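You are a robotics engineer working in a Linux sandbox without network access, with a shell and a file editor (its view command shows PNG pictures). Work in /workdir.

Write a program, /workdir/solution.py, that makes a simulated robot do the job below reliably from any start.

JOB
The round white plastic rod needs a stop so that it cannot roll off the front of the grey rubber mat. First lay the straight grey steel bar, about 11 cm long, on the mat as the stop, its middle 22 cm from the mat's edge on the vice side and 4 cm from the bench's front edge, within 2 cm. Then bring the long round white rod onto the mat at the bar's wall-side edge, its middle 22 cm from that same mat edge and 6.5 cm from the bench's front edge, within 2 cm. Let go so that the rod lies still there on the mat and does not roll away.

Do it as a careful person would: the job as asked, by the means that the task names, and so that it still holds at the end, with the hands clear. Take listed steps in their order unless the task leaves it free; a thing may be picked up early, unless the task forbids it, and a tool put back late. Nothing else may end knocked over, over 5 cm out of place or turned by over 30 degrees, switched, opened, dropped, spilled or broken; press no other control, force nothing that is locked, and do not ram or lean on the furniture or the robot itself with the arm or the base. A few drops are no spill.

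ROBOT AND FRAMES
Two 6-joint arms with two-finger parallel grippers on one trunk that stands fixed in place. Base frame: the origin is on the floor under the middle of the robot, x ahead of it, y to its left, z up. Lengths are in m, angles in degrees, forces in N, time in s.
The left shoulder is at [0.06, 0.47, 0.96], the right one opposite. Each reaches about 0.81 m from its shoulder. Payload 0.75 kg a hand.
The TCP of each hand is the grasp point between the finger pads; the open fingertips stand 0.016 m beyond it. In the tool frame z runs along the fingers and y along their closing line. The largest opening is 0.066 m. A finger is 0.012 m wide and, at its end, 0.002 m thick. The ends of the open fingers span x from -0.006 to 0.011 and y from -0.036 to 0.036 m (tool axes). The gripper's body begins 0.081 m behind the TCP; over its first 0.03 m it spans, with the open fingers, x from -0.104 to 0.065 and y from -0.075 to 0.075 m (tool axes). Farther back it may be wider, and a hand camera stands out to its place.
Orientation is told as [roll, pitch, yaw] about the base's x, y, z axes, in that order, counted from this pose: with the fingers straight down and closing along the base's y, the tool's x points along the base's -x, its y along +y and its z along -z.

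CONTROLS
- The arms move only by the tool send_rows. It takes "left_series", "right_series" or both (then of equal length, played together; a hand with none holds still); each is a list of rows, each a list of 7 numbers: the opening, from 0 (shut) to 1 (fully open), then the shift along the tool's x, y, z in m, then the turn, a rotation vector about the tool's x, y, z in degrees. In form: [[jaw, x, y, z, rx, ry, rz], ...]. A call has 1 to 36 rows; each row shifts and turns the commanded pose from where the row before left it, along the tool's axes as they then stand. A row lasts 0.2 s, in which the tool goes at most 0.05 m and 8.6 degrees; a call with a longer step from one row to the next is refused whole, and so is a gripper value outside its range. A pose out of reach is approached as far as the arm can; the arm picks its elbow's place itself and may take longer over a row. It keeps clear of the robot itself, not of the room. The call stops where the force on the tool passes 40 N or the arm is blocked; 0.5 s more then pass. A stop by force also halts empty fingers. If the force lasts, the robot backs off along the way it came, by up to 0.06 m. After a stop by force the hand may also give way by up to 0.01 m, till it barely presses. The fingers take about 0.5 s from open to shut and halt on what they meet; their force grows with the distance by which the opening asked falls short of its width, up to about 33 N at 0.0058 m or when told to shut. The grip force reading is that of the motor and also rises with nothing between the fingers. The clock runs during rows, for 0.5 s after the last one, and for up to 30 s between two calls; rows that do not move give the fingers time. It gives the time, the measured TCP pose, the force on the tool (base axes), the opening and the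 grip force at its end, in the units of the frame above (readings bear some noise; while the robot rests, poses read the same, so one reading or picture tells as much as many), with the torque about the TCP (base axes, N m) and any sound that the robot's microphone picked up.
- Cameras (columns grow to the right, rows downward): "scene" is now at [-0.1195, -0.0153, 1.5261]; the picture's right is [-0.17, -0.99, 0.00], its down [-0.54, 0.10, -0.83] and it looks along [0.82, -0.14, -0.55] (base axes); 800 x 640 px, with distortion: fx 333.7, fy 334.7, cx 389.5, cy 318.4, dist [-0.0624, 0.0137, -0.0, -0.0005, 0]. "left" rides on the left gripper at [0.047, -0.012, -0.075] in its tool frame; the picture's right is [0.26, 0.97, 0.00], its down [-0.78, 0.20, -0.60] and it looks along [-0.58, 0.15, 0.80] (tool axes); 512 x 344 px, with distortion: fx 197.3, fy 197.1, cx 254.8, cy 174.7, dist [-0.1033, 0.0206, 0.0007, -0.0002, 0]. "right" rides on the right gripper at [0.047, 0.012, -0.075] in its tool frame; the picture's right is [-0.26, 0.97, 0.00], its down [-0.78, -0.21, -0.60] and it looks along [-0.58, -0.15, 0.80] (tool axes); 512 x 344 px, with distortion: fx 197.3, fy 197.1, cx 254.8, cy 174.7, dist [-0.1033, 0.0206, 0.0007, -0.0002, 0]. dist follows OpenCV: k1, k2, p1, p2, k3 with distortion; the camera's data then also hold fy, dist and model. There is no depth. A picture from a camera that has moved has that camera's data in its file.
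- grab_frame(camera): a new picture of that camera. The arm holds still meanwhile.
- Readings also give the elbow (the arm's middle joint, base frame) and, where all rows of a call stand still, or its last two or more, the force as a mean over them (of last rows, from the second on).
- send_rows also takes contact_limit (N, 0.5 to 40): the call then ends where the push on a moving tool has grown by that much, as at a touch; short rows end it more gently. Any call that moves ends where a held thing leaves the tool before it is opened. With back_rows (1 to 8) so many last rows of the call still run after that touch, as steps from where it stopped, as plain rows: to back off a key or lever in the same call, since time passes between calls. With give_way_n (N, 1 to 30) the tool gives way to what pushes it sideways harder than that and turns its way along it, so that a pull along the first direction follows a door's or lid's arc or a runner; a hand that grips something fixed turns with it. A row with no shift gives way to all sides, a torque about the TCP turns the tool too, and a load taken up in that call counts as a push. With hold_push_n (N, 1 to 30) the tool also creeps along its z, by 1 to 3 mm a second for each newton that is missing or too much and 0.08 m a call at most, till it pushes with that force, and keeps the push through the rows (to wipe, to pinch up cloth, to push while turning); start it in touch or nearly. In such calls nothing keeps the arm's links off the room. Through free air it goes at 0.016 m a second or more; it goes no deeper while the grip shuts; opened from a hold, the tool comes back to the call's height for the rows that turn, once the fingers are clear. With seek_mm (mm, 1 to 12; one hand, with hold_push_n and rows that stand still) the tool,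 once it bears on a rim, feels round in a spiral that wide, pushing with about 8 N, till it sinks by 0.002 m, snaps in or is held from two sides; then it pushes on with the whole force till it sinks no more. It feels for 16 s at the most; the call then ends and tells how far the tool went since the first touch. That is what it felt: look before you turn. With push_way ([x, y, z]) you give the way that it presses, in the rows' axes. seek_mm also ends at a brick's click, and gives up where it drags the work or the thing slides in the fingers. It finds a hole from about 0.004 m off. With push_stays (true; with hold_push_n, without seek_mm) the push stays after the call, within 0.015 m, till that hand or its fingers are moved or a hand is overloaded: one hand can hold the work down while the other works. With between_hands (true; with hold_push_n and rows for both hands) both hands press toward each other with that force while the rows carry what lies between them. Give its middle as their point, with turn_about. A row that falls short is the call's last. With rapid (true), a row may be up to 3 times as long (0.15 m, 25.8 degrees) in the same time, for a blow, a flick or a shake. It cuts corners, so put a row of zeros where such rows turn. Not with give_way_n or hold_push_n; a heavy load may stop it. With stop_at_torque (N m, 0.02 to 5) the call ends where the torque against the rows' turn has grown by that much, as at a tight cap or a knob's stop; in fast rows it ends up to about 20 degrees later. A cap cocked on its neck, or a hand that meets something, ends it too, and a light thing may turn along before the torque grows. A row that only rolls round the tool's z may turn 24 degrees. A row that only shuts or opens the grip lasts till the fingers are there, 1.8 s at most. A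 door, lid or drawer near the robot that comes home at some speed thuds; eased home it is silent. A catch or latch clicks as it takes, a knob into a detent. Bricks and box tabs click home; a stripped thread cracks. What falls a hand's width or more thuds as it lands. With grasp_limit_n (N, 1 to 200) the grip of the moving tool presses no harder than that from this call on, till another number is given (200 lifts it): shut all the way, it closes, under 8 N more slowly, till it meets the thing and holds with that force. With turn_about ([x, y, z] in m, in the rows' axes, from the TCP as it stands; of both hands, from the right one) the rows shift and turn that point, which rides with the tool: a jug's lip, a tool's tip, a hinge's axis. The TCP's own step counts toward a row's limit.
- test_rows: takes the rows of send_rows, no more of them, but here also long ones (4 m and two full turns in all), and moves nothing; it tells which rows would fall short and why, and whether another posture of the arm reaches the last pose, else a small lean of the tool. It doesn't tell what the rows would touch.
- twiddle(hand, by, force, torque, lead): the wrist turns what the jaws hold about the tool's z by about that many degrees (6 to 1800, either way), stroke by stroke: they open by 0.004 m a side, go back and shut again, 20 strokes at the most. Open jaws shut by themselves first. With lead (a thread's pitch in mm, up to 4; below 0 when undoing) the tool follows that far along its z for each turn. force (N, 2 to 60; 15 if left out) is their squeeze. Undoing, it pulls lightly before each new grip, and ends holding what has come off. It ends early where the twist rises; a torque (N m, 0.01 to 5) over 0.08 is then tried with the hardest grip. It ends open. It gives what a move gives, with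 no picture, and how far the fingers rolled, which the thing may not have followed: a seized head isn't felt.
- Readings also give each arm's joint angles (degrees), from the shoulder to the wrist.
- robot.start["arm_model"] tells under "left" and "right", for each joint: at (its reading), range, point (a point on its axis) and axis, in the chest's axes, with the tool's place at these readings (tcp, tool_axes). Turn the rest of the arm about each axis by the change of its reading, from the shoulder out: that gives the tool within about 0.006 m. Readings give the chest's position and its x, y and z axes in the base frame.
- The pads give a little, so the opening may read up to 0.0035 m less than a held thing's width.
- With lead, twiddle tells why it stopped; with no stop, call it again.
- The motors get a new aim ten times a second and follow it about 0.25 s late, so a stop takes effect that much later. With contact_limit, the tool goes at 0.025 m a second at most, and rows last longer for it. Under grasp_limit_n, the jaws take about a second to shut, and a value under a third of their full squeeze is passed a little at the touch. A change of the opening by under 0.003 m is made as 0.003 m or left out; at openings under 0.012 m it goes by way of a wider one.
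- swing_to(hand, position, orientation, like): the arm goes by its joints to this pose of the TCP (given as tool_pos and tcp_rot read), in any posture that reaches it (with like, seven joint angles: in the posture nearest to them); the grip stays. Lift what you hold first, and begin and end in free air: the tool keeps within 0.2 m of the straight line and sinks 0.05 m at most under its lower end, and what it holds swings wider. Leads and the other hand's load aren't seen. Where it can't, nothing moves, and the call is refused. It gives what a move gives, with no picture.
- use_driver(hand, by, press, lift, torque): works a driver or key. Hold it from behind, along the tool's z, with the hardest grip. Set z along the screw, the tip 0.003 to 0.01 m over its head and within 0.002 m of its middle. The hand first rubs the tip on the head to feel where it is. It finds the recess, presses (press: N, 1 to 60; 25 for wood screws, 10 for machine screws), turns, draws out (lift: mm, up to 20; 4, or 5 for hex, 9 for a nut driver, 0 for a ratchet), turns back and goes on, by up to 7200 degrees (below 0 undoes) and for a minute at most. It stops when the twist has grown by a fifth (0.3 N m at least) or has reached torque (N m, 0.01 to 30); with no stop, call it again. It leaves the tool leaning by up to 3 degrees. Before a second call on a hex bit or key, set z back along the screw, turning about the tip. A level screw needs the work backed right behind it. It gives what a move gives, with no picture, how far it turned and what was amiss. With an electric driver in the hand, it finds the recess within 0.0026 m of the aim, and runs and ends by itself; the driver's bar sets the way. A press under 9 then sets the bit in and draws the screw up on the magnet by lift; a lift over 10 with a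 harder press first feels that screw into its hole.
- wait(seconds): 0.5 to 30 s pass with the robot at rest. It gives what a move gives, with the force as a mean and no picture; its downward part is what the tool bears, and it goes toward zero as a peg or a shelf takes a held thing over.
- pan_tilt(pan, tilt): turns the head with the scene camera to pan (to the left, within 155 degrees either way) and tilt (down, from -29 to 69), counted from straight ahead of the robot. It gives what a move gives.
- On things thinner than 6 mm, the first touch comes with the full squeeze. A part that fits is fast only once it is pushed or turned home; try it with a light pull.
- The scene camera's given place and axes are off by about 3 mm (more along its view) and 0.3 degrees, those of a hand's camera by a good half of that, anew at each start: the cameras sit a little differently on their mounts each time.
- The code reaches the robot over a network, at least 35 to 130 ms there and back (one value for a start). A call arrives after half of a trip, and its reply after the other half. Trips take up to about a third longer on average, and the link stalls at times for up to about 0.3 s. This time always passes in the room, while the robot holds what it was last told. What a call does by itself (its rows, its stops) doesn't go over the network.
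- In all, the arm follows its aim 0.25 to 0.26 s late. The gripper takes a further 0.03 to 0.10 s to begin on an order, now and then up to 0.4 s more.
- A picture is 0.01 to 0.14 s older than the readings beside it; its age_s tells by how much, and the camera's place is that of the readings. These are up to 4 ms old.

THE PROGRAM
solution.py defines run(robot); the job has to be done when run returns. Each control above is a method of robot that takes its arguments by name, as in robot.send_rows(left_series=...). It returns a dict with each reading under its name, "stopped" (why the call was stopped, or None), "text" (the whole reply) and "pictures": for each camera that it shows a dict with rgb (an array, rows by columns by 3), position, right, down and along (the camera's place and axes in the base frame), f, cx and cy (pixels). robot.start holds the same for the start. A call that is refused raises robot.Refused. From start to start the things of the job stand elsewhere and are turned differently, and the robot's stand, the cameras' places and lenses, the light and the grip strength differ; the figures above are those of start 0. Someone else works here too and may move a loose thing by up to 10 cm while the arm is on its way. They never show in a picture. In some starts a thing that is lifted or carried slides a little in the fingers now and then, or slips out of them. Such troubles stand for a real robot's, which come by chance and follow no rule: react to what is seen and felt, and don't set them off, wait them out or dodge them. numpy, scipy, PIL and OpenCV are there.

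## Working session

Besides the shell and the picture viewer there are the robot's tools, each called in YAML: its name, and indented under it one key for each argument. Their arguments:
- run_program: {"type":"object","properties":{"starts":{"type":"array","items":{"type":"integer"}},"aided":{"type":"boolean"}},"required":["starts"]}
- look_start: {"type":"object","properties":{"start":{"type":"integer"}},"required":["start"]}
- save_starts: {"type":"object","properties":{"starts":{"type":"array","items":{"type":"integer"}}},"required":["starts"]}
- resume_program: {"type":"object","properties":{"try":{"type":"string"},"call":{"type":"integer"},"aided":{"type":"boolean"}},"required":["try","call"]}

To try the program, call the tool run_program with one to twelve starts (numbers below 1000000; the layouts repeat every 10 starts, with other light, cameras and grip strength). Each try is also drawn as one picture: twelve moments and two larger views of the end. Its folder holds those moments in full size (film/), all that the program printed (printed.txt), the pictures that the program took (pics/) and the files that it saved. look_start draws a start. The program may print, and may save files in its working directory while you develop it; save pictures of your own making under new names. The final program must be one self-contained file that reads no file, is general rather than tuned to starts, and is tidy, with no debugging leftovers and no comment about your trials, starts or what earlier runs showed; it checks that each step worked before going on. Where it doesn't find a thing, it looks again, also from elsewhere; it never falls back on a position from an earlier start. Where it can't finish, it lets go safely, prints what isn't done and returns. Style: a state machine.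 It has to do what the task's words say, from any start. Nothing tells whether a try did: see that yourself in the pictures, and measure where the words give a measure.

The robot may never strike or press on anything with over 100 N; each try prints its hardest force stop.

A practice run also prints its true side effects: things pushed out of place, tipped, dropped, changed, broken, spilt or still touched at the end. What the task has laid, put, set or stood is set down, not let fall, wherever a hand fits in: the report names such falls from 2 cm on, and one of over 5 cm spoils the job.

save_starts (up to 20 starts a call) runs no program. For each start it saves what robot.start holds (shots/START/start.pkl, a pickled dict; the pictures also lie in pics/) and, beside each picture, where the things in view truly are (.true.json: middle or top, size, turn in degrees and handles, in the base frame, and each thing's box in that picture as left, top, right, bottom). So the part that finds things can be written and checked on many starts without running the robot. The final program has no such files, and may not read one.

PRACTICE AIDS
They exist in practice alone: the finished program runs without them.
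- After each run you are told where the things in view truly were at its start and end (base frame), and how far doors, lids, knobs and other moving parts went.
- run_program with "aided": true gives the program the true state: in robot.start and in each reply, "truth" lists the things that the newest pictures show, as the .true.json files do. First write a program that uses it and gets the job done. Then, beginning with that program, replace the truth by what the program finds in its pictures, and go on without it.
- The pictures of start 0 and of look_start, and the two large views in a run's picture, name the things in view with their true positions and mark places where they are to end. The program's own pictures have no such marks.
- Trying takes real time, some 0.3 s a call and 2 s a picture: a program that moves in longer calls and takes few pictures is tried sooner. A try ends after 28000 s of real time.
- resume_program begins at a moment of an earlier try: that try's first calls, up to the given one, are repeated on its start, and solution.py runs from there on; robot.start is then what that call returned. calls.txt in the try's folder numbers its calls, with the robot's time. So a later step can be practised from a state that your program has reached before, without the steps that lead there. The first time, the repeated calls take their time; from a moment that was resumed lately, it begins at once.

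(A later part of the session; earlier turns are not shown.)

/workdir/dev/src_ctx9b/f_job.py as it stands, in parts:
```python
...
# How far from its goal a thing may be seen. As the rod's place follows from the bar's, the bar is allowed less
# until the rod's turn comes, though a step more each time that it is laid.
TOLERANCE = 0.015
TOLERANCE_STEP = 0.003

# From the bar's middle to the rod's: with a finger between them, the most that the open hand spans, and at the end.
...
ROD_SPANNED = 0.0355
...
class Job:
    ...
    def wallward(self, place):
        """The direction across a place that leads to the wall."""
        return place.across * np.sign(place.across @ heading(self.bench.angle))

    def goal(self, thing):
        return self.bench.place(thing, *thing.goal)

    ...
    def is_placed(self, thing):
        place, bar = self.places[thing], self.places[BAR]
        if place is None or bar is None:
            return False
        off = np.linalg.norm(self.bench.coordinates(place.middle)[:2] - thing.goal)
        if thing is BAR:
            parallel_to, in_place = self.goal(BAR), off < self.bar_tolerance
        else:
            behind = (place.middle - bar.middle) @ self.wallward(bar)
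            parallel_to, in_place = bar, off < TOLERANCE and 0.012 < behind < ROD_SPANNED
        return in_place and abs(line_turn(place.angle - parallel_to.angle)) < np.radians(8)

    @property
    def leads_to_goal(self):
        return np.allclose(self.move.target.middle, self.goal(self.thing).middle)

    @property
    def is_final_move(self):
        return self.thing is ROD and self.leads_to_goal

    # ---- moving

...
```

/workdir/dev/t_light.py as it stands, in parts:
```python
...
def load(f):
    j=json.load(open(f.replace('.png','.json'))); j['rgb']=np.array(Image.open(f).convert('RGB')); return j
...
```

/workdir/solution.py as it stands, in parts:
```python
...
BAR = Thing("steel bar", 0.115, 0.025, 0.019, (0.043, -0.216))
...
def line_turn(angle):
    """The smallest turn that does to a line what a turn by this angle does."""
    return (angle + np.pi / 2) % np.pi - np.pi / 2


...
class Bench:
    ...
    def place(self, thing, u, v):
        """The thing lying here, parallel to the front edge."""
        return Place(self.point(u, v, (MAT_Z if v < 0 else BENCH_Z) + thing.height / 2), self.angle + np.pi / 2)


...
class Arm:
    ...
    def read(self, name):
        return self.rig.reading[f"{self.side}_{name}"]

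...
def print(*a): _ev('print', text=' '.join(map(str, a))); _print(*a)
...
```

run_program:
  starts: [164,168]
  aided: true

```text
start 164: the program ran to its end; ended at 326 s after 221 calls; force stops 0; side effects: none; picture: runs/039_start164/film.png
truly, at the start (base frame, m): tarnished steel bar middle [0.526, 0.238, 0.889], turned -90.0 degrees; rubber bench mat top [0.475, -0.16, 0.888], turned -90.0 degrees; long white rod middle [0.433, 0.232, 0.884], turned -90.0 degrees; aluminium workpiece middle [0.38, 0.435, 1.023], turned -90.0 degrees; vice jaw middle [0.369, 0.437, 0.955], slid to -0.0004 (shut -0.036, open 0.07); vice handle middle [0.274, 0.438, 0.933], turned to -39.4 degrees (shut 0.0, open 360.0); fine buffing disc middle [0.585, 0.157, 0.909], turned -12.0 degrees; grinder spindle middle [0.581, 0.136, 0.909], turned to 0.0 degrees (shut 0.0, open 360.0); throttle safety catch middle [0.543, -0.037, 0.948], turned to -0.0 degrees (shut 0.0, open 65.0); air hose coupler middle [0.53, -0.097, 0.908], turned -12.0 degrees; coupler locking sleeve middle [0.534, -0.076, 0.908], slid to -0.0 (shut 0.0, open 0.005); throttle lever middle [0.551, 0.001, 0.942], turned to -0.0 degrees (shut 0.0, open 10.0); air die grinder middle [0.552, 0.006, 0.912], turned -12.0 degrees; lamp power switch middle [0.379, 0.0, 0.767], turned to 14.0 degrees (shut -14.0, open 14.0); vice tommy bar middle [0.272, 0.48, 0.882], slid to -0.0 (shut 0.0, open 0.132); steel bushing middle [0.675, 0.137, 0.888], turned -90.0 degrees
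truly, at the end (base frame, m): tarnished steel bar middle [0.443, -0.102, 0.897], turned -92.0 degrees; rubber bench mat top [0.475, -0.16, 0.888], turned -90.0 degrees; long white rod middle [0.466, -0.101, 0.892], turned -93.0 degrees; aluminium workpiece middle [0.38, 0.435, 1.023], turned -90.0 degrees; vice jaw middle [0.369, 0.437, 0.955], slid to -0.0004 (shut -0.036, open 0.07); vice handle middle [0.274, 0.438, 0.933], turned to -39.4 degrees (shut 0.0, open 360.0); vice tommy bar middle [0.272, 0.48, 0.882], slid to -0.0 (shut 0.0, open 0.132); rag can lid middle [0.7, 0.339, 1.064], turned -90.0 degrees
truly, parts that move: vice jaw slides from -36 (shut) to 70 (open) mm: -0.4 at the start, -0.4 to -0.4 on the way, -0.4 at the end; vice handle turns from 0 (shut) to 360 (open) degrees: -39.4 at the start, -39.4 to -39.4 on the way, -39.4 at the end; grinder spindle turns from 0 (shut) to 360 (open) degrees: 0 at the start, 0 to 0 on the way, 0 at the end; throttle safety catch turns from 0 (shut) to 65 (open) degrees: -0 at the start, -0 to -0 on the way, -0 at the end; coupler locking sleeve slides from 0 (shut) to 5 (open) mm: -0 at the start, -0 to -0 on the way, -0 at the end; throttle lever turns from 0 (shut) to 10 (open) degrees: -0 at the start, -0 to -0 on the way, -0 at the end; lamp power switch turns from -14 (shut) to 14 (open) degrees: 14 at the start, 14 to 14 on the way, 14 at the end; vice tommy bar slides from 0 (shut) to 132 (open) mm: -0 at the start, -0 to -0 on the way, -0 at the end
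Done: the bar lies on the mat as the stop, and the rod lies still at its wall side.

start 168: the program ran to its end; ended at 315 s after 216 calls; force stops 0; side effects: none; picture: runs/039_start168/film.png
truly, at the start (base frame, m): tarnished steel bar middle [0.45, 0.152, 0.889], turned -90.0 degrees; rubber bench mat top [0.475, -0.26, 0.888], turned -90.0 degrees; long white rod middle [0.42, 0.109, 0.884], turned -90.0 degrees; aluminium workpiece middle [0.38, 0.335, 1.023], turned -90.0 degrees; vice jaw middle [0.368, 0.338, 0.955], slid to -0.0004 (shut -0.036, open 0.07); vice handle middle [0.274, 0.338, 0.933], turned to -39.4 degrees (shut 0.0, open 360.0); fine buffing disc middle [0.585, 0.057, 0.909], turned -12.0 degrees; grinder spindle middle [0.581, 0.036, 0.909], turned to 0.0 degrees (shut 0.0, open 360.0); vice tommy bar middle [0.271, 0.38, 0.882], slid to -0.0 (shut 0.0, open 0.132); throttle safety catch middle [0.543, -0.137, 0.948], turned to -0.0 degrees (shut 0.0, open 65.0); throttle lever middle [0.551, -0.099, 0.942], turned to -0.0 degrees (shut 0.0, open 10.0); air die grinder middle [0.552, -0.093, 0.912], turned -12.0 degrees; coupler locking sleeve middle [0.534, -0.176, 0.908], slid to -0.0 (shut 0.0, open 0.005); air hose coupler middle [0.53, -0.197, 0.908], turned -12.0 degrees; lamp power switch middle [0.379, -0.1, 0.767], turned to 14.0 degrees (shut -14.0, open 14.0); steel bushing middle [0.675, 0.038, 0.888], turned -90.0 degrees
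truly, at the end (base frame, m): tarnished steel bar middle [0.439, -0.201, 0.897], turned -92.0 degrees; rubber bench mat top [0.475, -0.26, 0.888], turned -90.0 degrees; long white rod middle [0.46, -0.197, 0.892], turned -93.0 degrees; aluminium workpiece middle [0.38, 0.335, 1.023], turned -90.0 degrees; vice jaw middle [0.368, 0.338, 0.955], slid to -0.0004 (shut -0.036, open 0.07); vice handle middle [0.274, 0.338, 0.933], turned to -39.4 degrees (shut 0.0, open 360.0); vice tommy bar middle [0.271, 0.38, 0.882], slid to -0.0 (shut 0.0, open 0.132); air hose coupler middle [0.53, -0.197, 0.908], turned -12.0 degrees
truly, parts that move: vice jaw slides from -36 (shut) to 70 (open) mm: -0.4 at the start, -0.4 to -0.4 on the way, -0.4 at the end; vice handle turns from 0 (shut) to 360 (open) degrees: -39.4 at the start, -39.4 to -39.4 on the way, -39.4 at the end; grinder spindle turns from 0 (shut) to 360 (open) degrees: 0 at the start, 0 to 0 on the way, 0 at the end; vice tommy bar slides from 0 (shut) to 132 (open) mm: -0 at the start, -0 to -0 on the way, -0 at the end; throttle safety catch turns from 0 (shut) to 65 (open) degrees: -0 at the start, -0 to -0 on the way, -0 at the end; throttle lever turns from 0 (shut) to 10 (open) degrees: -0 at the start, -0 to -0 on the way, -0 at the end; coupler locking sleeve slides from 0 (shut) to 5 (open) mm: -0 at the start, -0 to -0 on the way, -0 at the end; lamp power switch turns from -14 (shut) to 14 (open) degrees: 14 at the start, 14 to 14 on the way, 14 at the end
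Done: the bar lies on the mat as the stop, and the rod lies still at its wall side.
```

```bash
cd /workdir && python - <<'EOF'
import glob,pickle,numpy as np
A=[]
for f in sorted(glob.glob('runs/03[0-9]_start*')):
    try: E=pickle.load(open(f+'/ev.pkl','rb'))
    except Exception: continue
    for e in E:
        if e['kind']=='survey' and e['places']['steel bar'] is not None:
            p=e['places']['steel bar']; d=p[0][:2]-e['corner'][:2]
            if np.hypot(d[0]-.043,d[1]+.216)<.006: A.append(round((np.degrees(p[1]-e['angle'])%180)-90,1)); break
print(len(A),np.sort(A))
p='/workdir/src/f_job.py'; s=open(p).read()
old=s[s.index("        if thing is BAR:\n            parallel_to"):s.index("    @property\n    def leads_to_goal")]
new='''        skew = abs(line_turn(place.angle - (self.goal(BAR) if thing is BAR else bar).angle))
        if thing is BAR:
            return max(off, skew * SKEW_LEVER) < self.bar_tolerance
        behind = (place.middle - bar.middle) @ self.wallward(bar)
        return off < TOLERANCE and skew < np.radians(8) and 0.012 < behind < ROD_SPANNED

'''
s=s.replace(old,new)
s=s.replace('''# until the rod's turn comes, though a step more each time that it is laid.
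TOLERANCE = 0.015
TOLERANCE_STEP = 0.003
''','''# until the rod's turn comes, though a step more each time that it is laid. Its skew counts as a shift at a lever.
TOLERANCE = 0.015
TOLERANCE_STEP = 0.003
SKEW_LEVER = 0.075
''')
open(p,'w').write(s)
EOF
python dev/build.py final; awk 'length>120' solution.py; grep -n -A14 "def is_placed" solution.py; grep -n -i "pickle\|open(\|truth\|debug\|trial\|harness" solution.py; cp solution.py dev/final_ctx9c.py; cp -r src dev/src_ctx9c
```

```text
45 [-1.2 -1.2 -0.8 -0.5 -0.3 -0.3 -0.2 -0.2 -0.1 -0.1 -0.1 -0.  -0.  -0.
 -0.  -0.   0.1  0.1  0.2  0.2  0.2  0.2  0.3  0.3  0.4  0.4  0.4  0.5
  0.6  0.7  0.9  1.   1.   1.   1.   1.1  1.1  1.1  1.2  1.3  1.5  1.6
  2.1  2.1  2.3]
1523 lines
1164:    def is_placed(self, thing):
1165-        place, bar = self.places[thing], self.places[BAR]
1166-        if place is None or bar is None:
1167-            return False
1168-        off = np.linalg.norm(self.bench.coordinates(place.middle)[:2] - thing.goal)
1169-        skew = abs(line_turn(place.angle - (self.goal(BAR) if thing is BAR else bar).angle))
1170-        if thing is BAR:
1171-            return max(off, skew * SKEW_LEVER) < self.bar_tolerance
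1172-        behind = (place.middle - bar.middle) @ self.wallward(bar)
1173-        return off < TOLERANCE and skew < np.radians(8) and 0.012 < behind < ROD_SPANNED
1174-
1175-    @property
1176-    def leads_to_goal(self):
1177-        return np.allclose(self.move.target.middle, self.goal(self.thing).middle)
1178-
```

run_program:
  starts: [170,171,172,173,174,175,176,177,178,189,199]

```text
start 170: the program ran to its end; ended at 344 s after 220 calls; force stops 0; side effects: none; picture: runs/040_start170/film.png
truly, at the start (base frame, m): tarnished steel bar middle [0.451, 0.075, 0.889], turned -90.0 degrees; rubber bench mat top [0.425, -0.31, 0.888], turned -90.0 degrees; long white rod middle [0.376, 0.1, 0.884], turned -90.0 degrees; aluminium workpiece middle [0.33, 0.285, 1.023], turned -90.0 degrees; vice jaw middle [0.318, 0.288, 0.955], slid to -0.0004 (shut -0.036, open 0.07); throttle safety catch middle [0.493, -0.187, 0.948], turned to -0.0 degrees (shut 0.0, open 65.0); throttle lever middle [0.501, -0.149, 0.942], turned to -0.0 degrees (shut 0.0, open 10.0); coupler locking sleeve middle [0.484, -0.226, 0.908], slid to -0.0 (shut 0.0, open 0.005); vice handle middle [0.224, 0.288, 0.933], turned to -39.4 degrees (shut 0.0, open 360.0); air hose coupler middle [0.48, -0.247, 0.908], turned -12.0 degrees; air die grinder middle [0.502, -0.143, 0.912], turned -12.0 degrees; fine buffing disc middle [0.535, 0.007, 0.909], turned -12.0 degrees; grinder spindle middle [0.531, -0.014, 0.909], turned to 0.0 degrees (shut 0.0, open 360.0); vice tommy bar middle [0.221, 0.33, 0.882], slid to -0.0 (shut 0.0, open 0.132); lamp power switch middle [0.329, -0.15, 0.767], turned to 14.0 degrees (shut -14.0, open 14.0); rag can lid middle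 [0.65, 0.19, 1.064], turned -90.0 degrees
truly, at the end (base frame, m): tarnished steel bar middle [0.393, -0.251, 0.897], turned -91.0 degrees; rubber bench mat top [0.425, -0.31, 0.888], turned -90.0 degrees; long white rod middle [0.412, -0.254, 0.892], turned -89.0 degrees; aluminium workpiece middle [0.33, 0.285, 1.023], turned -90.0 degrees; vice jaw middle [0.318, 0.288, 0.955], slid to -0.0004 (shut -0.036, open 0.07); vice handle middle [0.224, 0.288, 0.933], turned to -39.4 degrees (shut 0.0, open 360.0); vice tommy bar middle [0.221, 0.33, 0.882], slid to -0.0 (shut 0.0, open 0.132); air hose coupler middle [0.48, -0.247, 0.908], turned -12.0 degrees; coupler locking sleeve middle [0.484, -0.226, 0.908], slid to -0.0 (shut 0.0, open 0.005); rubber bench mat middle [0.581, -0.394, 0.884], turned -91.0 degrees; throttle safety catch middle [0.493, -0.187, 0.948], turned to -0.0 degrees (shut 0.0, open 65.0); chalk jar lid middle [0.643, 0.321, 0.933], turned -90.0 degrees; throttle lever middle [0.501, -0.149, 0.942], turned to -0.0 degrees (shut 0.0, open 10.0)
truly, parts that move: vice jaw slides from -36 (shut) to 70 (open) mm: -0.4 at the start, -0.4 to -0.4 on the way, -0.4 at the end; throttle safety catch turns from 0 (shut) to 65 (open) degrees: -0 at the start, -0 to -0 on the way, -0 at the end; throttle lever turns from 0 (shut) to 10 (open) degrees: -0 at the start, -0 to -0 on the way, -0 at the end; coupler locking sleeve slides from 0 (shut) to 5 (open) mm: -0 at the start, -0 to -0 on the way, -0 at the end; vice handle turns from 0 (shut) to 360 (open) degrees: -39.4 at the start, -39.4 to -39.4 on the way, -39.4 at the end; grinder spindle turns from 0 (shut) to 360 (open) degrees: 0 at the start, 0 to 0 on the way, 0 at the end; vice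 tommy bar slides from 0 (shut) to 132 (open) mm: -0 at the start, -0 to -0 on the way, -0 at the end; lamp power switch turns from -14 (shut) to 14 (open) degrees: 14 at the start, 14 to 14 on the way, 14 at the end
WATCH: the white rod is not at rest
Done: the bar lies on the mat as the stop, and the rod lies still at its wall side.

start 171: the program ran to its end; ended at 185 s after 130 calls; force stops 0; side effects: none; picture: runs/040_start171/film.png
truly, at the start (base frame, m): tarnished steel bar middle [0.423, 0.394, 0.889], turned -90.0 degrees; rubber bench mat top [0.375, 0.04, 0.888], turned -90.0 degrees; long white rod middle [0.323, 0.42, 0.884], turned -90.0 degrees; air hose middle [0.586, -0.411, 0.905]; fine buffing disc middle [0.485, 0.357, 0.909], turned -12.0 degrees; grinder spindle middle [0.481, 0.336, 0.909], turned to 0.0 degrees (shut 0.0, open 360.0); red shop rag middle [0.617, -0.525, 0.891], its own corners [[0.518, -0.524, 0.882], [0.564, -0.55, 0.881], [0.716, -0.607, 0.883], [0.674, -0.412, 0.881]], 52% lying open; aluminium workpiece middle [0.28, 0.635, 1.023], turned -90.0 degrees; rag can lid middle [0.599, 0.54, 1.064], turned -90.0 degrees; throttle lever middle [0.451, 0.201, 0.942], turned to -0.0 degrees (shut 0.0, open 10.0); air die grinder middle [0.452, 0.207, 0.912], turned -12.0 degrees; throttle safety catch middle [0.443, 0.163, 0.948], turned to -0.0 degrees (shut 0.0, open 65.0); vice jaw middle [0.268, 0.638, 0.955], slid to -0.0004 (shut -0.036, open 0.07); steel bushing middle [0.575, 0.338, 0.888], turned -90.0 degrees; stainless rag can middle [0.599, 0.54, 0.971], turned -90.0 degrees; oil bottle nozzle cap middle [0.643, 0.238, 1.03], turned -90.0 degrees
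truly, at the end (base frame, m): tarnished steel bar middle [0.344, 0.103, 0.897], turned -90.0 degrees; rubber bench mat top [0.375, 0.04, 0.888], turned -90.0 degrees; long white rod middle [0.366, 0.099, 0.892], turned -90.0 degrees; aluminium workpiece middle [0.28, 0.635, 1.023], turned -90.0 degrees; vice jaw middle [0.268, 0.638, 0.955], slid to -0.0004 (shut -0.036, open 0.07); vice handle middle [0.174, 0.638, 0.933], turned to -39.4 degrees (shut 0.0, open 360.0); fine buffing disc middle [0.485, 0.357, 0.909], turned -12.0 degrees; grinder spindle middle [0.481, 0.336, 0.909], turned to 0.0 degrees (shut 0.0, open 360.0); rag can lid middle [0.599, 0.54, 1.064], turned -90.0 degrees; vice tommy bar middle [0.171, 0.68, 0.882], slid to -0.0 (shut 0.0, open 0.132); stainless rag can middle [0.599, 0.54, 0.971], turned -90.0 degrees; throttle lever middle [0.451, 0.201, 0.942], turned to -0.0 degrees (shut 0.0, open 10.0); air die grinder middle [0.452, 0.207, 0.912], turned -12.0 degrees; air hose middle [0.586, -0.411, 0.905]; throttle safety catch middle [0.443, 0.163, 0.948], turned to -0.0 degrees (shut 0.0, open 65.0); steel bushing middle [0.575, 0.338, 0.888], turned -90.0 degrees
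truly, parts that move: grinder spindle turns from 0 (shut) to 360 (open) degrees: 0 at the start, 0 to 0 on the way, 0 at the end; throttle lever turns from 0 (shut) to 10 (open) degrees: -0 at the start, -0 to -0 on the way, -0 at the end; throttle safety catch turns from 0 (shut) to 65 (open) degrees: -0 at the start, -0 to -0 on the way, -0 at the end; vice jaw slides from -36 (shut) to 70 (open) mm: -0.4 at the start, -0.4 to -0.4 on the way, -0.4 at the end; vice handle turns from 0 (shut) to 360 (open) degrees: -39.4 at the start, -39.4 to -39.4 on the way, -39.4 at the end; vice tommy bar slides from 0 (shut) to 132 (open) mm: -0 at the start, -0 to -0 on the way, -0 at the end; lamp power switch turns from -14 (shut) to 14 (open) degrees: 14 at the start, 14 to 14 on the way, 14 at the end; coupler locking sleeve slides from 0 (shut) to 5 (open) mm: -0 at the start, -0 to -0 on the way, -0 at the end
Done: the bar lies on the mat as the stop, and the rod lies still at its wall side.

start 172: the program ran to its end; ended at 192 s after 132 calls; force stops 0; side effects: none; picture: runs/040_start172/film.png
truly, at the start (base frame, m): tarnished steel bar middle [0.46, 0.351, 0.889], turned -90.0 degrees; rubber bench mat top [0.425, -0.01, 0.888], turned -90.0 degrees; long white rod middle [0.386, 0.403, 0.884], turned -90.0 degrees; air hose middle [0.636, -0.461, 0.905]; aluminium workpiece middle [0.33, 0.585, 1.023], turned -90.0 degrees; red shop rag middle [0.667, -0.575, 0.891], its own corners [[0.568, -0.574, 0.882], [0.614, -0.6, 0.881], [0.766, -0.657, 0.883], [0.724, -0.462, 0.881]], 52% lying open; vice jaw middle [0.318, 0.588, 0.955], slid to -0.0004 (shut -0.036, open 0.07); throttle lever middle [0.501, 0.151, 0.942], turned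 to -0.0 degrees (shut 0.0, open 10.0); grinder spindle middle [0.531, 0.286, 0.909], turned to 0.0 degrees (shut 0.0, open 360.0); vice handle middle [0.224, 0.588, 0.933], turned to -39.4 degrees (shut 0.0, open 360.0); fine buffing disc middle [0.535, 0.307, 0.909], turned -12.0 degrees; air die grinder middle [0.502, 0.157, 0.912], turned -12.0 degrees; coupler locking sleeve middle [0.484, 0.074, 0.908], slid to -0.0 (shut 0.0, open 0.005); rag can lid middle [0.65, 0.49, 1.064], turned -90.0 degrees; air hose coupler middle [0.48, 0.053, 0.908], turned -12.0 degrees; vice tommy bar middle [0.221, 0.63, 0.882], slid to -0.0 (shut 0.0, open 0.132)
truly, at the end (base frame, m): tarnished steel bar middle [0.391, 0.05, 0.897], turned -90.0 degrees; rubber bench mat top [0.425, -0.01, 0.888], turned -90.0 degrees; long white rod middle [0.413, 0.045, 0.892], turned -90.0 degrees; aluminium workpiece middle [0.33, 0.585, 1.023], turned -90.0 degrees; vice jaw middle [0.318, 0.588, 0.955], slid to -0.0004 (shut -0.036, open 0.07); vice handle middle [0.224, 0.588, 0.933], turned to -39.4 degrees (shut 0.0, open 360.0); vice tommy bar middle [0.221, 0.63, 0.882], slid to -0.0 (shut 0.0, open 0.132); rag can lid middle [0.65, 0.49, 1.064], turned -90.0 degrees; fine buffing disc middle [0.535, 0.307, 0.909], turned -12.0 degrees; grinder spindle middle [0.531, 0.286, 0.909], turned to 0.0 degrees (shut 0.0, open 360.0); stainless rag can middle [0.65, 0.49, 0.971], turned -90.0 degrees; air hose middle [0.636, -0.461, 0.905]; throttle lever middle [0.501, 0.151, 0.942], turned to -0.0 degrees (shut 0.0, open 10.0); air die grinder middle [0.502, 0.157, 0.912], turned -12.0 degrees; chalk jar lid middle [0.643, 0.621, 0.933], turned -90.0 degrees
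truly, parts that move: vice jaw slides from -36 (shut) to 70 (open) mm: -0.4 at the start, -0.4 to -0.4 on the way, -0.4 at the end; throttle lever turns from 0 (shut) to 10 (open) degrees: -0 at the start, -0 to -0 on the way, -0 at the end; grinder spindle turns from 0 (shut) to 360 (open) degrees: 0 at the start, 0 to 0 on the way, 0 at the end; vice handle turns from 0 (shut) to 360 (open) degrees: -39.4 at the start, -39.4 to -39.4 on the way, -39.4 at the end; coupler locking sleeve slides from 0 (shut) to 5 (open) mm: -0 at the start, -0 to -0 on the way, -0 at the end; vice tommy bar slides from 0 (shut) to 132 (open) mm: -0 at the start, -0 to -0 on the way, -0 at the end; throttle safety catch turns from 0 (shut) to 65 (open) degrees: -0 at the start, -0 to -0 on the way, -0 at the end; lamp power switch turns from -14 (shut) to 14 (open) degrees: 14 at the start, 14 to 14 on the way, 14 at the end
Done: the bar lies on the mat as the stop, and the rod lies still at its wall side.

start 173: the program ran to its end; ended at 277 s after 190 calls; force stops 0; side effects: none; picture: runs/040_start173/film.png
truly, at the start (base frame, m): tarnished steel bar middle [0.402, 0.396, 0.889], turned -90.0 degrees; rubber bench mat top [0.375, 0.04, 0.888], turned -90.0 degrees; long white rod middle [0.319, 0.405, 0.884], turned -90.0 degrees; aluminium workpiece middle [0.28, 0.635, 1.023], turned -90.0 degrees; air hose middle [0.586, -0.411, 0.905]; red shop rag middle [0.617, -0.525, 0.891], its own corners [[0.518, -0.524, 0.882], [0.564, -0.55, 0.881], [0.716, -0.607, 0.883], [0.674, -0.412, 0.881]], 52% lying open; rag can lid middle [0.599, 0.54, 1.064], turned -90.0 degrees; vice jaw middle [0.268, 0.638, 0.955], slid to -0.0004 (shut -0.036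, open 0.07); fine buffing disc middle [0.485, 0.357, 0.909], turned -12.0 degrees; grinder spindle middle [0.481, 0.336, 0.909], turned to 0.0 degrees (shut 0.0, open 360.0); stainless rag can middle [0.599, 0.54, 0.971], turned -90.0 degrees; vice handle middle [0.174, 0.638, 0.933], turned to -39.4 degrees (shut 0.0, open 360.0); throttle lever middle [0.451, 0.201, 0.942], turned to -0.0 degrees (shut 0.0, open 10.0); air die grinder middle [0.452, 0.207, 0.912], turned -12.0 degrees; throttle safety catch middle [0.443, 0.163, 0.948], turned to -0.0 degrees (shut 0.0, open 65.0); steel bushing middle [0.575, 0.338, 0.888], turned -90.0 degrees
truly, at the end (base frame, m): tarnished steel bar middle [0.344, 0.099, 0.897], turned -89.0 degrees; rubber bench mat top [0.375, 0.04, 0.888], turned -90.0 degrees; long white rod middle [0.367, 0.098, 0.892], turned -88.0 degrees; aluminium workpiece middle [0.28, 0.635, 1.023], turned -90.0 degrees; vice jaw middle [0.268, 0.638, 0.955], slid to -0.0004 (shut -0.036, open 0.07); vice handle middle [0.174, 0.638, 0.933], turned to -39.4 degrees (shut 0.0, open 360.0); fine buffing disc middle [0.485, 0.357, 0.909], turned -12.0 degrees; grinder spindle middle [0.481, 0.336, 0.909], turned to 0.0 degrees (shut 0.0, open 360.0); rag can lid middle [0.599, 0.54, 1.064], turned -90.0 degrees; vice tommy bar middle [0.171, 0.68, 0.882], slid to -0.0 (shut 0.0, open 0.132); throttle lever middle [0.451, 0.201, 0.942], turned to -0.0 degrees (shut 0.0, open 10.0); stainless rag can middle [0.599, 0.54, 0.971], turned -90.0 degrees; air die grinder middle [0.452, 0.207, 0.912], turned -12.0 degrees; air hose middle [0.586, -0.411, 0.905]; throttle safety catch middle [0.443, 0.163, 0.948], turned to -0.0 degrees (shut 0.0, open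 65.0); steel bushing middle [0.575, 0.338, 0.888], turned -90.0 degrees
truly, parts that move: vice jaw slides from -36 (shut) to 70 (open) mm: -0.4 at the start, -0.4 to -0.4 on the way, -0.4 at the end; grinder spindle turns from 0 (shut) to 360 (open) degrees: 0 at the start, 0 to 0 on the way, 0 at the end; vice handle turns from 0 (shut) to 360 (open) degrees: -39.4 at the start, -39.4 to -39.4 on the way, -39.4 at the end; throttle lever turns from 0 (shut) to 10 (open) degrees: -0 at the start, -0 to -0 on the way, -0 at the end; throttle safety catch turns from 0 (shut) to 65 (open) degrees: -0 at the start, -0 to -0 on the way, -0 at the end; vice tommy bar slides from 0 (shut) to 132 (open) mm: -0 at the start, -0 to -0 on the way, -0 at the end; lamp power switch turns from -14 (shut) to 14 (open) degrees: 14 at the start, 14 to 14 on the way, 14 at the end; coupler locking sleeve slides from 0 (shut) to 5 (open) mm: -0 at the start, -0 to -0 on the way, -0 at the end
APPROACH: the hand's camera does not find the steel bar where it was
Done: the bar lies on the mat as the stop, and the rod lies still at its wall side.

start 174: the program ran to its end; ended at 326 s after 218 calls; force stops 0; side effects: none; picture: runs/040_start174/film.png
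truly, at the start (base frame, m): tarnished steel bar middle [0.526, 0.238, 0.889], turned -90.0 degrees; rubber bench mat top [0.475, -0.16, 0.888], turned -90.0 degrees; long white rod middle [0.433, 0.232, 0.884], turned -90.0 degrees; aluminium workpiece middle [0.38, 0.435, 1.023], turned -90.0 degrees; vice jaw middle [0.369, 0.437, 0.955], slid to -0.0004 (shut -0.036, open 0.07); vice handle middle [0.274, 0.438, 0.933], turned to -39.4 degrees (shut 0.0, open 360.0); fine buffing disc middle [0.585, 0.157, 0.909], turned -12.0 degrees; grinder spindle middle [0.581, 0.136, 0.909], turned to 0.0 degrees (shut 0.0, open 360.0); throttle safety catch middle [0.543, -0.037, 0.948], turned to -0.0 degrees (shut 0.0, open 65.0); air hose coupler middle [0.53, -0.097, 0.908], turned -12.0 degrees; throttle lever middle [0.551, 0.001, 0.942], turned to -0.0 degrees (shut 0.0, open 10.0); coupler locking sleeve middle [0.534, -0.076, 0.908], slid to -0.0 (shut 0.0, open 0.005); air die grinder middle [0.552, 0.006, 0.912], turned -12.0 degrees; vice tommy bar middle [0.272, 0.48, 0.882], slid to -0.0 (shut 0.0, open 0.132); lamp power switch middle [0.379, 0.0, 0.767], turned to 14.0 degrees (shut -14.0, open 14.0); rag can lid middle [0.7, 0.339, 1.064], turned -90.0 degrees
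truly, at the end (base frame, m): tarnished steel bar middle [0.447, -0.101, 0.897], turned -91.0 degrees; rubber bench mat top [0.475, -0.16, 0.888], turned -90.0 degrees; long white rod middle [0.471, -0.101, 0.892], turned -92.0 degrees; aluminium workpiece middle [0.38, 0.435, 1.023], turned -90.0 degrees; vice jaw middle [0.369, 0.437, 0.955], slid to -0.0004 (shut -0.036, open 0.07); vice handle middle [0.274, 0.438, 0.933], turned to -39.4 degrees (shut 0.0, open 360.0); vice tommy bar middle [0.272, 0.48, 0.882], slid to -0.0 (shut 0.0, open 0.132); rag can lid middle [0.7, 0.339, 1.064], turned -90.0 degrees
truly, parts that move: vice jaw slides from -36 (shut) to 70 (open) mm: -0.4 at the start, -0.4 to -0.4 on the way, -0.4 at the end; vice handle turns from 0 (shut) to 360 (open) degrees: -39.4 at the start, -39.4 to -39.4 on the way, -39.4 at the end; grinder spindle turns from 0 (shut) to 360 (open) degrees: 0 at the start, 0 to 0 on the way, 0 at the end; throttle safety catch turns from 0 (shut) to 65 (open) degrees: -0 at the start, -0 to -0 on the way, -0 at the end; throttle lever turns from 0 (shut) to 10 (open) degrees: -0 at the start, -0 to -0 on the way, -0 at the end; coupler locking sleeve slides from 0 (shut) to 5 (open) mm: -0 at the start, -0 to -0 on the way, -0 at the end; vice tommy bar slides from 0 (shut) to 132 (open) mm: -0 at the start, -0 to -0 on the way, -0 at the end; lamp power switch turns from -14 (shut) to 14 (open) degrees: 14 at the start, 14 to 14 on the way, 14 at the end
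Done: the bar lies on the mat as the stop, and the rod lies still at its wall side.

start 175: the program ran to its end; ended at 206 s after 142 calls; force stops 0; side effects: none; picture: runs/040_start175/film.png
truly, at the start (base frame, m): tarnished steel bar middle [0.48, 0.384, 0.889], turned -90.0 degrees; rubber bench mat top [0.425, -0.01, 0.888], turned -90.0 degrees; long white rod middle [0.369, 0.405, 0.884], turned -90.0 degrees; aluminium workpiece middle [0.33, 0.585, 1.023], turned -90.0 degrees; vice jaw middle [0.318, 0.588, 0.955], slid to -0.0004 (shut -0.036, open 0.07); air hose middle [0.636, -0.461, 0.905]; vice handle middle [0.224, 0.588, 0.933], turned to -39.4 degrees (shut 0.0, open 360.0); fine buffing disc middle [0.535, 0.307, 0.909], turned -12.0 degrees; grinder spindle middle [0.531, 0.286, 0.909], turned to 0.0 degrees (shut 0.0, open 360.0); red shop rag middle [0.667, -0.575, 0.891], its own corners [[0.568, -0.574, 0.882], [0.614, -0.6, 0.881], [0.766, -0.657, 0.883], [0.724, -0.462, 0.881]], 52% lying open; throttle lever middle [0.501, 0.151, 0.942], turned to -0.0 degrees (shut 0.0, open 10.0); air die grinder middle [0.502, 0.157, 0.912], turned -12.0 degrees; throttle safety catch middle [0.493, 0.113, 0.948], turned to -0.0 degrees (shut 0.0, open 65.0); rag can lid middle [0.65, 0.49, 1.064], turned -90.0 degrees; vice tommy bar middle [0.221, 0.63, 0.882], slid to -0.0 (shut 0.0, open 0.132); stainless rag can middle [0.65, 0.49, 0.971], turned -90.0 degrees
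truly, at the end (base frame, m): tarnished steel bar middle [0.398, 0.048, 0.897], turned -89.0 degrees; rubber bench mat top [0.425, -0.01, 0.888], turned -90.0 degrees; long white rod middle [0.419, 0.046, 0.892], turned -88.0 degrees; aluminium workpiece middle [0.33, 0.585, 1.023], turned -90.0 degrees; vice jaw middle [0.318, 0.588, 0.955], slid to -0.0004 (shut -0.036, open 0.07); vice handle middle [0.224, 0.588, 0.933], turned to -39.4 degrees (shut 0.0, open 360.0); vice tommy bar middle [0.221, 0.63, 0.882], slid to -0.0 (shut 0.0, open 0.132); rag can lid middle [0.65, 0.49, 1.064], turned -90.0 degrees; fine buffing disc middle [0.535, 0.307, 0.909], turned -12.0 degrees; grinder spindle middle [0.531, 0.286, 0.909], turned to 0.0 degrees (shut 0.0, open 360.0); stainless rag can middle [0.65, 0.49, 0.971], turned -90.0 degrees; air hose middle [0.636, -0.461, 0.905]; throttle lever middle [0.501, 0.151, 0.942], turned to -0.0 degrees (shut 0.0, open 10.0); chalk jar lid middle [0.643, 0.621, 0.933], turned -90.0 degrees; air die grinder middle [0.502, 0.157, 0.912], turned -12.0 degrees
truly, parts that move: vice jaw slides from -36 (shut) to 70 (open) mm: -0.4 at the start, -0.4 to -0.4 on the way, -0.4 at the end; vice handle turns from 0 (shut) to 360 (open) degrees: -39.4 at the start, -39.4 to -39.4 on the way, -39.4 at the end; grinder spindle turns from 0 (shut) to 360 (open) degrees: 0 at the start, 0 to 0 on the way, 0 at the end; throttle lever turns from 0 (shut) to 10 (open) degrees: -0 at the start, -0 to -0 on the way, -0 at the end; throttle safety catch turns from 0 (shut) to 65 (open) degrees: -0 at the start, -0 to -0 on the way, -0 at the end; vice tommy bar slides from 0 (shut) to 132 (open) mm: -0 at the start, -0 to -0 on the way, -0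 at the end; lamp power switch turns from -14 (shut) to 14 (open) degrees: 14 at the start, 14 to 14 on the way, 14 at the end; coupler locking sleeve slides from 0 (shut) to 5 (open) mm: -0 at the start, -0 to -0 on the way, -0 at the end
APPROACH: the hand's camera does not find the steel bar where it was
Done: the bar lies on the mat as the stop, and the rod lies still at its wall side.

start 176: the program ran to its end; ended at 395 s after 272 calls; force stops 0; side effects: none; picture: runs/040_start176/film.png
truly, at the start (base frame, m): tarnished steel bar middle [0.51, 0.093, 0.889], turned -90.0 degrees; rubber bench mat top [0.475, -0.26, 0.888], turned -90.0 degrees; long white rod middle [0.445, 0.113, 0.884], turned -90.0 degrees; aluminium workpiece middle [0.38, 0.335, 1.023], turned -90.0 degrees; vice jaw middle [0.368, 0.337, 0.955], slid to -0.0004 (shut -0.036, open 0.07); vice handle middle [0.274, 0.338, 0.933], turned to -39.4 degrees (shut 0.0, open 360.0); throttle safety catch middle [0.543, -0.137, 0.948], turned to -0.0 degrees (shut 0.0, open 65.0); air hose coupler middle [0.53, -0.197, 0.908], turned -12.0 degrees; coupler locking sleeve middle [0.534, -0.176, 0.908], slid to -0.0 (shut 0.0, open 0.005); throttle lever middle [0.551, -0.099, 0.942], turned to -0.0 degrees (shut 0.0, open 10.0); air die grinder middle [0.552, -0.094, 0.912], turned -12.0 degrees; lamp power switch middle [0.379, -0.1, 0.767], turned to 14.0 degrees (shut -14.0, open 14.0); fine buffing disc middle [0.585, 0.057, 0.909], turned -12.0 degrees; grinder spindle middle [0.581, 0.036, 0.909], turned to 0.0 degrees (shut 0.0, open 360.0); vice tommy bar middle [0.272, 0.38, 0.882], slid to -0.0 (shut 0.0, open 0.132); rag can lid middle [0.7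, 0.239, 1.064], turned -90.0 degrees
truly, at the end (base frame, m): tarnished steel bar middle [0.441, -0.203, 0.897], turned -92.0 degrees; rubber bench mat top [0.475, -0.26, 0.888], turned -90.0 degrees; long white rod middle [0.463, -0.203, 0.892], turned -94.0 degrees; aluminium workpiece middle [0.38, 0.335, 1.023], turned -90.0 degrees; vice jaw middle [0.368, 0.337, 0.955], slid to -0.0004 (shut -0.036, open 0.07); vice handle middle [0.274, 0.338, 0.933], turned to -39.4 degrees (shut 0.0, open 360.0); vice tommy bar middle [0.272, 0.38, 0.882], slid to -0.0 (shut 0.0, open 0.132); air hose coupler middle [0.53, -0.197, 0.908], turned -12.0 degrees
truly, parts that move: vice jaw slides from -36 (shut) to 70 (open) mm: -0.4 at the start, -0.4 to -0.4 on the way, -0.4 at the end; vice handle turns from 0 (shut) to 360 (open) degrees: -39.4 at the start, -39.4 to -39.4 on the way, -39.4 at the end; throttle safety catch turns from 0 (shut) to 65 (open) degrees: -0 at the start, -0 to -0 on the way, -0 at the end; coupler locking sleeve slides from 0 (shut) to 5 (open) mm: -0 at the start, -0 to -0 on the way, -0 at the end; throttle lever turns from 0 (shut) to 10 (open) degrees: -0 at the start, -0 to -0 on the way, -0 at the end; lamp power switch turns from -14 (shut) to 14 (open) degrees: 14 at the start, 14 to 14 on the way, 14 at the end; grinder spindle turns from 0 (shut) to 360 (open) degrees: 0 at the start, 0 to 0 on the way, 0 at the end; vice tommy bar slides from 0 (shut) to 132 (open) mm: -0 at the start, -0 to -0 on the way, -0 at the end
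CARRY: the right arm was stopped: stopped in row 7 (right hand): the held thing left the tool; the commanded pose is now the measured one
CARRY: the right arm was stopped: stopped in row 7 (right hand): the held thing left the tool; the commanded pose is now the measured one
Done: the bar lies on the mat as the stop, and the rod lies still at its wall side.

start 177: the program ran to its end; ended at 203 s after 144 calls; force stops 0; side effects: none; picture: runs/040_start177/film.png
truly, at the start (base frame, m): tarnished steel bar middle [0.351, 0.471, 0.889], turned -90.0 degrees; rubber bench mat top [0.325, 0.04, 0.888], turned -90.0 degrees; long white rod middle [0.281, 0.452, 0.884], turned -90.0 degrees; air hose middle [0.536, -0.411, 0.905]; fine buffing disc middle [0.435, 0.357, 0.909], turned -12.0 degrees; grinder spindle middle [0.431, 0.336, 0.909], turned to 0.0 degrees (shut 0.0, open 360.0); aluminium workpiece middle [0.23, 0.635, 1.023], turned -90.0 degrees; red shop rag middle [0.567, -0.525, 0.891], its own corners [[0.468, -0.524, 0.882], [0.514, -0.55, 0.881], [0.666, -0.607, 0.883], [0.624, -0.412, 0.881]], 52% lying open; rag can lid middle [0.549, 0.54, 1.064], turned -90.0 degrees; vice jaw middle [0.218, 0.638, 0.955], slid to -0.0004 (shut -0.036, open 0.07); stainless rag can middle [0.549, 0.54, 0.971], turned -90.0 degrees; throttle lever middle [0.401, 0.201, 0.942], turned to -0.0 degrees (shut 0.0, open 10.0); air die grinder middle [0.402, 0.207, 0.912], turned -12.0 degrees; steel bushing middle [0.525, 0.338, 0.888], turned -90.0 degrees; throttle safety catch middle [0.393, 0.163, 0.948], turned to -0.0 degrees (shut 0.0, open 65.0); drilled steel strap middle [0.571, 0.383, 0.881], turned -129.0 degrees
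truly, at the end (base frame, m): tarnished steel bar middle [0.291, 0.099, 0.897], turned -89.0 degrees; rubber bench mat top [0.325, 0.04, 0.888], turned -90.0 degrees; long white rod middle [0.315, 0.096, 0.892], turned -89.0 degrees; aluminium workpiece middle [0.23, 0.635, 1.023], turned -90.0 degrees; vice jaw middle [0.218, 0.638, 0.955], slid to -0.0004 (shut -0.036, open 0.07); rag can lid middle [0.549, 0.54, 1.064], turned -90.0 degrees; fine buffing disc middle [0.435, 0.357, 0.909], turned -12.0 degrees; grinder spindle middle [0.431, 0.336, 0.909], turned to 0.0 degrees (shut 0.0, open 360.0); vice handle middle [0.124, 0.638, 0.933], turned to -39.4 degrees (shut 0.0, open 360.0); stainless rag can middle [0.549, 0.54, 0.971], turned -90.0 degrees; air hose middle [0.536, -0.411, 0.905]; throttle lever middle [0.401, 0.201, 0.942], turned to -0.0 degrees (shut 0.0, open 10.0); air die grinder middle [0.402, 0.207, 0.912], turned -12.0 degrees; vice tommy bar middle [0.121, 0.68, 0.882], slid to -0.0 (shut 0.0, open 0.132); steel bushing middle [0.525, 0.338, 0.888], turned -90.0 degrees; throttle safety catch middle [0.393, 0.163, 0.948], turned to -0.0 degrees (shut 0.0, open 65.0)
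truly, parts that move: grinder spindle turns from 0 (shut) to 360 (open) degrees: 0 at the start, 0 to 0 on the way, 0 at the end; vice jaw slides from -36 (shut) to 70 (open) mm: -0.4 at the start, -0.4 to -0.4 on the way, -0.4 at the end; throttle lever turns from 0 (shut) to 10 (open) degrees: -0 at the start, -0 to -0 on the way, -0 at the end; throttle safety catch turns from 0 (shut) to 65 (open) degrees: -0 at the start, -0 to -0 on the way, -0 at the end; vice handle turns from 0 (shut) to 360 (open) degrees: -39.4 at the start, -39.4 to -39.4 on the way, -39.4 at the end; vice tommy bar slides from 0 (shut) to 132 (open) mm: -0 at the start, -0 to -0 on the way, -0 at the end; lamp power switch turns from -14 (shut) to 14 (open) degrees: 14 at the start, 14 to 14 on the way, 14 at the end; coupler locking sleeve slides from 0 (shut) to 5 (open) mm: -0 at the start, -0 to -0 on the way, -0 at the end
APPROACH: the hand's camera does not find the steel bar where it was
Done: the bar lies on the mat as the stop, and the rod lies still at its wall side.

start 178: the program ran to its end; ended at 323 s after 210 calls; force stops 0; side effects: none; picture: runs/040_start178/film.png
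truly, at the start (base frame, m): tarnished steel bar middle [0.45, 0.152, 0.889], turned -90.0 degrees; rubber bench mat top [0.475, -0.26, 0.888], turned -90.0 degrees; long white rod middle [0.42, 0.109, 0.884], turned -90.0 degrees; aluminium workpiece middle [0.38, 0.335, 1.023], turned -90.0 degrees; vice handle middle [0.274, 0.338, 0.933], turned to -39.4 degrees (shut 0.0, open 360.0); vice jaw middle [0.368, 0.337, 0.955], slid to -0.0004 (shut -0.036, open 0.07); throttle lever middle [0.551, -0.099, 0.942], turned to -0.0 degrees (shut 0.0, open 10.0); grinder spindle middle [0.581, 0.036, 0.909], turned to 0.0 degrees (shut 0.0, open 360.0); fine buffing disc middle [0.585, 0.057, 0.909], turned -12.0 degrees; air die grinder middle [0.552, -0.094, 0.912], turned -12.0 degrees; coupler locking sleeve middle [0.534, -0.176, 0.908], slid to -0.0 (shut 0.0, open 0.005); lamp power switch middle [0.379, -0.1, 0.767], turned to 14.0 degrees (shut -14.0, open 14.0); air hose coupler middle [0.53, -0.197, 0.908], turned -12.0 degrees; vice tommy bar middle [0.272, 0.38, 0.882], slid to -0.0 (shut 0.0, open 0.132); steel bushing middle [0.675, 0.037, 0.888], turned -90.0 degrees
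truly, at the end (base frame, m): tarnished steel bar middle [0.443, -0.202, 0.897], turned -90.0 degrees; rubber bench mat top [0.475, -0.26, 0.888], turned -90.0 degrees; long white rod middle [0.466, -0.201, 0.892], turned -92.0 degrees; aluminium workpiece middle [0.38, 0.335, 1.023], turned -90.0 degrees; vice jaw middle [0.368, 0.337, 0.955], slid to -0.0004 (shut -0.036, open 0.07); vice handle middle [0.274, 0.338, 0.933], turned to -39.4 degrees (shut 0.0, open 360.0); vice tommy bar middle [0.272, 0.38, 0.882], slid to -0.0 (shut 0.0, open 0.132); air hose coupler middle [0.53, -0.197, 0.908], turned -12.0 degrees
truly, parts that move: vice handle turns from 0 (shut) to 360 (open) degrees: -39.4 at the start, -39.4 to -39.4 on the way, -39.4 at the end; vice jaw slides from -36 (shut) to 70 (open) mm: -0.4 at the start, -0.4 to -0.4 on the way, -0.4 at the end; throttle lever turns from 0 (shut) to 10 (open) degrees: -0 at the start, -0 to -0 on the way, -0 at the end; grinder spindle turns from 0 (shut) to 360 (open) degrees: 0 at the start, 0 to 0 on the way, 0 at the end; coupler locking sleeve slides from 0 (shut) to 5 (open) mm: -0 at the start, -0 to -0 on the way, -0 at the end; lamp power switch turns from -14 (shut) to 14 (open) degrees: 14 at the start, 14 to 14 on the way, 14 at the end; vice tommy bar slides from 0 (shut) to 132 (open) mm: -0 at the start, -0 to -0 on the way, -0 at the end; throttle safety catch turns from 0 (shut) to 65 (open) degrees: -0 at the start, -0 to -0 on the way, -0 at the end
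Done: the bar lies on the mat as the stop, and the rod lies still at its wall side.

start 189: the program ran to its end; ended at 261 s after 178 calls; force stops 0; side effects: none; picture: runs/040_start189/film.png
truly, at the start (base frame, m): tarnished steel bar middle [0.528, 0.048, 0.889], turned -90.0 degrees; rubber bench mat top [0.475, -0.36, 0.888], turned -90.0 degrees; long white rod middle [0.447, 0.036, 0.884], turned -90.0 degrees; throttle safety catch middle [0.543, -0.237, 0.948], turned to -0.0 degrees (shut 0.0, open 65.0); air hose coupler middle [0.53, -0.297, 0.908], turned -12.0 degrees; coupler locking sleeve middle [0.534, -0.276, 0.908], slid to -0.0 (shut 0.0, open 0.005); throttle lever middle [0.551, -0.199, 0.942], turned to -0.0 degrees (shut 0.0, open 10.0); air die grinder middle [0.552, -0.193, 0.912], turned -12.0 degrees; lamp power switch middle [0.379, -0.2, 0.767], turned to 14.0 degrees (shut -14.0, open 14.0); medium buffing disc middle [0.722, 0.665, 0.885], turned -90.0 degrees; aluminium workpiece middle [0.38, 0.235, 1.023], turned -90.0 degrees; vice jaw middle [0.368, 0.238, 0.955], slid to -0.0004 (shut -0.036, open 0.07); grinder spindle middle [0.581, -0.064, 0.909], turned to 0.0 degrees (shut 0.0, open 360.0); vice tommy bar middle [0.271, 0.28, 0.882], slid to -0.0 (shut 0.0, open 0.132); coarse buffing disc middle [0.745, 0.775, 0.885], turned -90.0 degrees; fine buffing disc middle [0.772, 0.625, 0.885], turned -90.0 degrees
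truly, at the end (base frame, m): tarnished steel bar middle [0.447, -0.303, 0.897], turned -91.0 degrees; rubber bench mat top [0.475, -0.36, 0.888], turned -90.0 degrees; long white rod middle [0.472, -0.31, 0.892], turned -91.0 degrees; aluminium workpiece middle [0.38, 0.235, 1.023], turned -90.0 degrees; vice jaw middle [0.368, 0.238, 0.955], slid to -0.0004 (shut -0.036, open 0.07); vice handle middle [0.274, 0.238, 0.933], turned to -39.4 degrees (shut 0.0, open 360.0); vice tommy bar middle [0.271, 0.28, 0.882], slid to -0.0 (shut 0.0, open 0.132); air hose coupler middle [0.53, -0.297, 0.908], turned -12.0 degrees; coupler locking sleeve middle [0.534, -0.276, 0.908], slid to -0.0 (shut 0.0, open 0.005); throttle safety catch middle [0.543, -0.237, 0.948], turned to -0.0 degrees (shut 0.0, open 65.0); throttle lever middle [0.551, -0.199, 0.942], turned to -0.0 degrees (shut 0.0, open 10.0); rubber bench mat middle [0.631, -0.444, 0.884], turned -91.0 degrees
truly, parts that move: throttle safety catch turns from 0 (shut) to 65 (open) degrees: -0 at the start, -0 to -0 on the way, -0 at the end; coupler locking sleeve slides from 0 (shut) to 5 (open) mm: -0 at the start, -0 to -0 on the way, -0 at the end; throttle lever turns from 0 (shut) to 10 (open) degrees: -0 at the start, -0 to -0 on the way, -0 at the end; lamp power switch turns from -14 (shut) to 14 (open) degrees: 14 at the start, 14 to 14 on the way, 14 at the end; vice jaw slides from -36 (shut) to 70 (open) mm: -0.4 at the start, -0.4 to -0.4 on the way, -0.4 at the end; grinder spindle turns from 0 (shut) to 360 (open) degrees: 0 at the start, 0 to 0 on the way, 0 at the end; vice tommy bar slides from 0 (shut) to 132 (open) mm: -0 at the start, -0 to -0 on the way, -0 at the end; vice handle turns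 from 0 (shut) to 360 (open) degrees: -39.4 at the start, -39.4 to -39.4 on the way, -39.4 at the end
Done: the bar lies on the mat as the stop, and the rod lies still at its wall side.

start 199: the program ran to its end; ended at 214 s after 141 calls; force stops 0; side effects: none; picture: runs/040_start199/film.png
truly, at the start (base frame, m): tarnished steel bar middle [0.528, 0.048, 0.889], turned -90.0 degrees; rubber bench mat top [0.475, -0.36, 0.888], turned -90.0 degrees; long white rod middle [0.447, 0.036, 0.884], turned -90.0 degrees; aluminium workpiece middle [0.38, 0.235, 1.023], turned -90.0 degrees; vice jaw middle [0.368, 0.237, 0.955], slid to -0.0004 (shut -0.036, open 0.07); vice handle middle [0.274, 0.238, 0.933], turned to -39.4 degrees (shut 0.0, open 360.0); vice tommy bar middle [0.271, 0.28, 0.882], slid to -0.0 (shut 0.0, open 0.132); fine buffing disc middle [0.585, -0.043, 0.909], turned -12.0 degrees; rag can lid middle [0.7, 0.139, 1.064], turned -90.0 degrees; throttle safety catch middle [0.543, -0.237, 0.948], turned to -0.0 degrees (shut 0.0, open 65.0); grinder spindle middle [0.581, -0.064, 0.909], turned to 0.0 degrees (shut 0.0, open 360.0); stainless rag can middle [0.7, 0.139, 0.971], turned -90.0 degrees; air hose coupler middle [0.53, -0.297, 0.908], turned -12.0 degrees; throttle lever middle [0.551, -0.199, 0.942], turned to -0.0 degrees (shut 0.0, open 10.0); coupler locking sleeve middle [0.534, -0.276, 0.908], slid to -0.0 (shut 0.0, open 0.005); chalk jar lid middle [0.693, 0.271, 0.933], turned -90.0 degrees
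truly, at the end (base frame, m): tarnished steel bar middle [0.445, -0.301, 0.897], turned -92.0 degrees; rubber bench mat top [0.475, -0.36, 0.888], turned -90.0 degrees; long white rod middle [0.468, -0.303, 0.892], turned -92.0 degrees; aluminium workpiece middle [0.38, 0.235, 1.023], turned -90.0 degrees; vice jaw middle [0.368, 0.237, 0.955], slid to -0.0004 (shut -0.036, open 0.07); vice handle middle [0.274, 0.238, 0.933], turned to -39.4 degrees (shut 0.0, open 360.0); vice tommy bar middle [0.271, 0.28, 0.882], slid to -0.0 (shut 0.0, open 0.132); air hose coupler middle [0.53, -0.297, 0.908], turned -12.0 degrees; coupler locking sleeve middle [0.534, -0.276, 0.908], slid to -0.0 (shut 0.0, open 0.005); throttle safety catch middle [0.543, -0.237, 0.948], turned to -0.0 degrees (shut 0.0, open 65.0); throttle lever middle [0.551, -0.199, 0.942], turned to -0.0 degrees (shut 0.0, open 10.0); rubber bench mat middle [0.63, -0.445, 0.884], turned -91.0 degrees
truly, parts that move: vice jaw slides from -36 (shut) to 70 (open) mm: -0.4 at the start, -0.4 to -0.4 on the way, -0.4 at the end; vice handle turns from 0 (shut) to 360 (open) degrees: -39.4 at the start, -39.4 to -39.4 on the way, -39.4 at the end; vice tommy bar slides from 0 (shut) to 132 (open) mm: -0 at the start, -0 to -0 on the way, -0 at the end; throttle safety catch turns from 0 (shut) to 65 (open) degrees: -0 at the start, -0 to -0 on the way, -0 at the end; grinder spindle turns from 0 (shut) to 360 (open) degrees: 0 at the start, 0 to 0 on the way, 0 at the end; throttle lever turns from 0 (shut) to 10 (open) degrees: -0 at the start, -0 to -0 on the way, -0 at the end; coupler locking sleeve slides from 0 (shut) to 5 (open) mm: -0 at the start, -0 to -0 on the way, -0 at the end; lamp power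 switch turns from -14 (shut) to 14 (open) degrees: 14 at the start, 14 to 14 on the way, 14 at the end
APPROACH: the hand's camera does not find the steel bar where it was
Done: the bar lies on the mat as the stop, and the rod lies still at its wall side.
```

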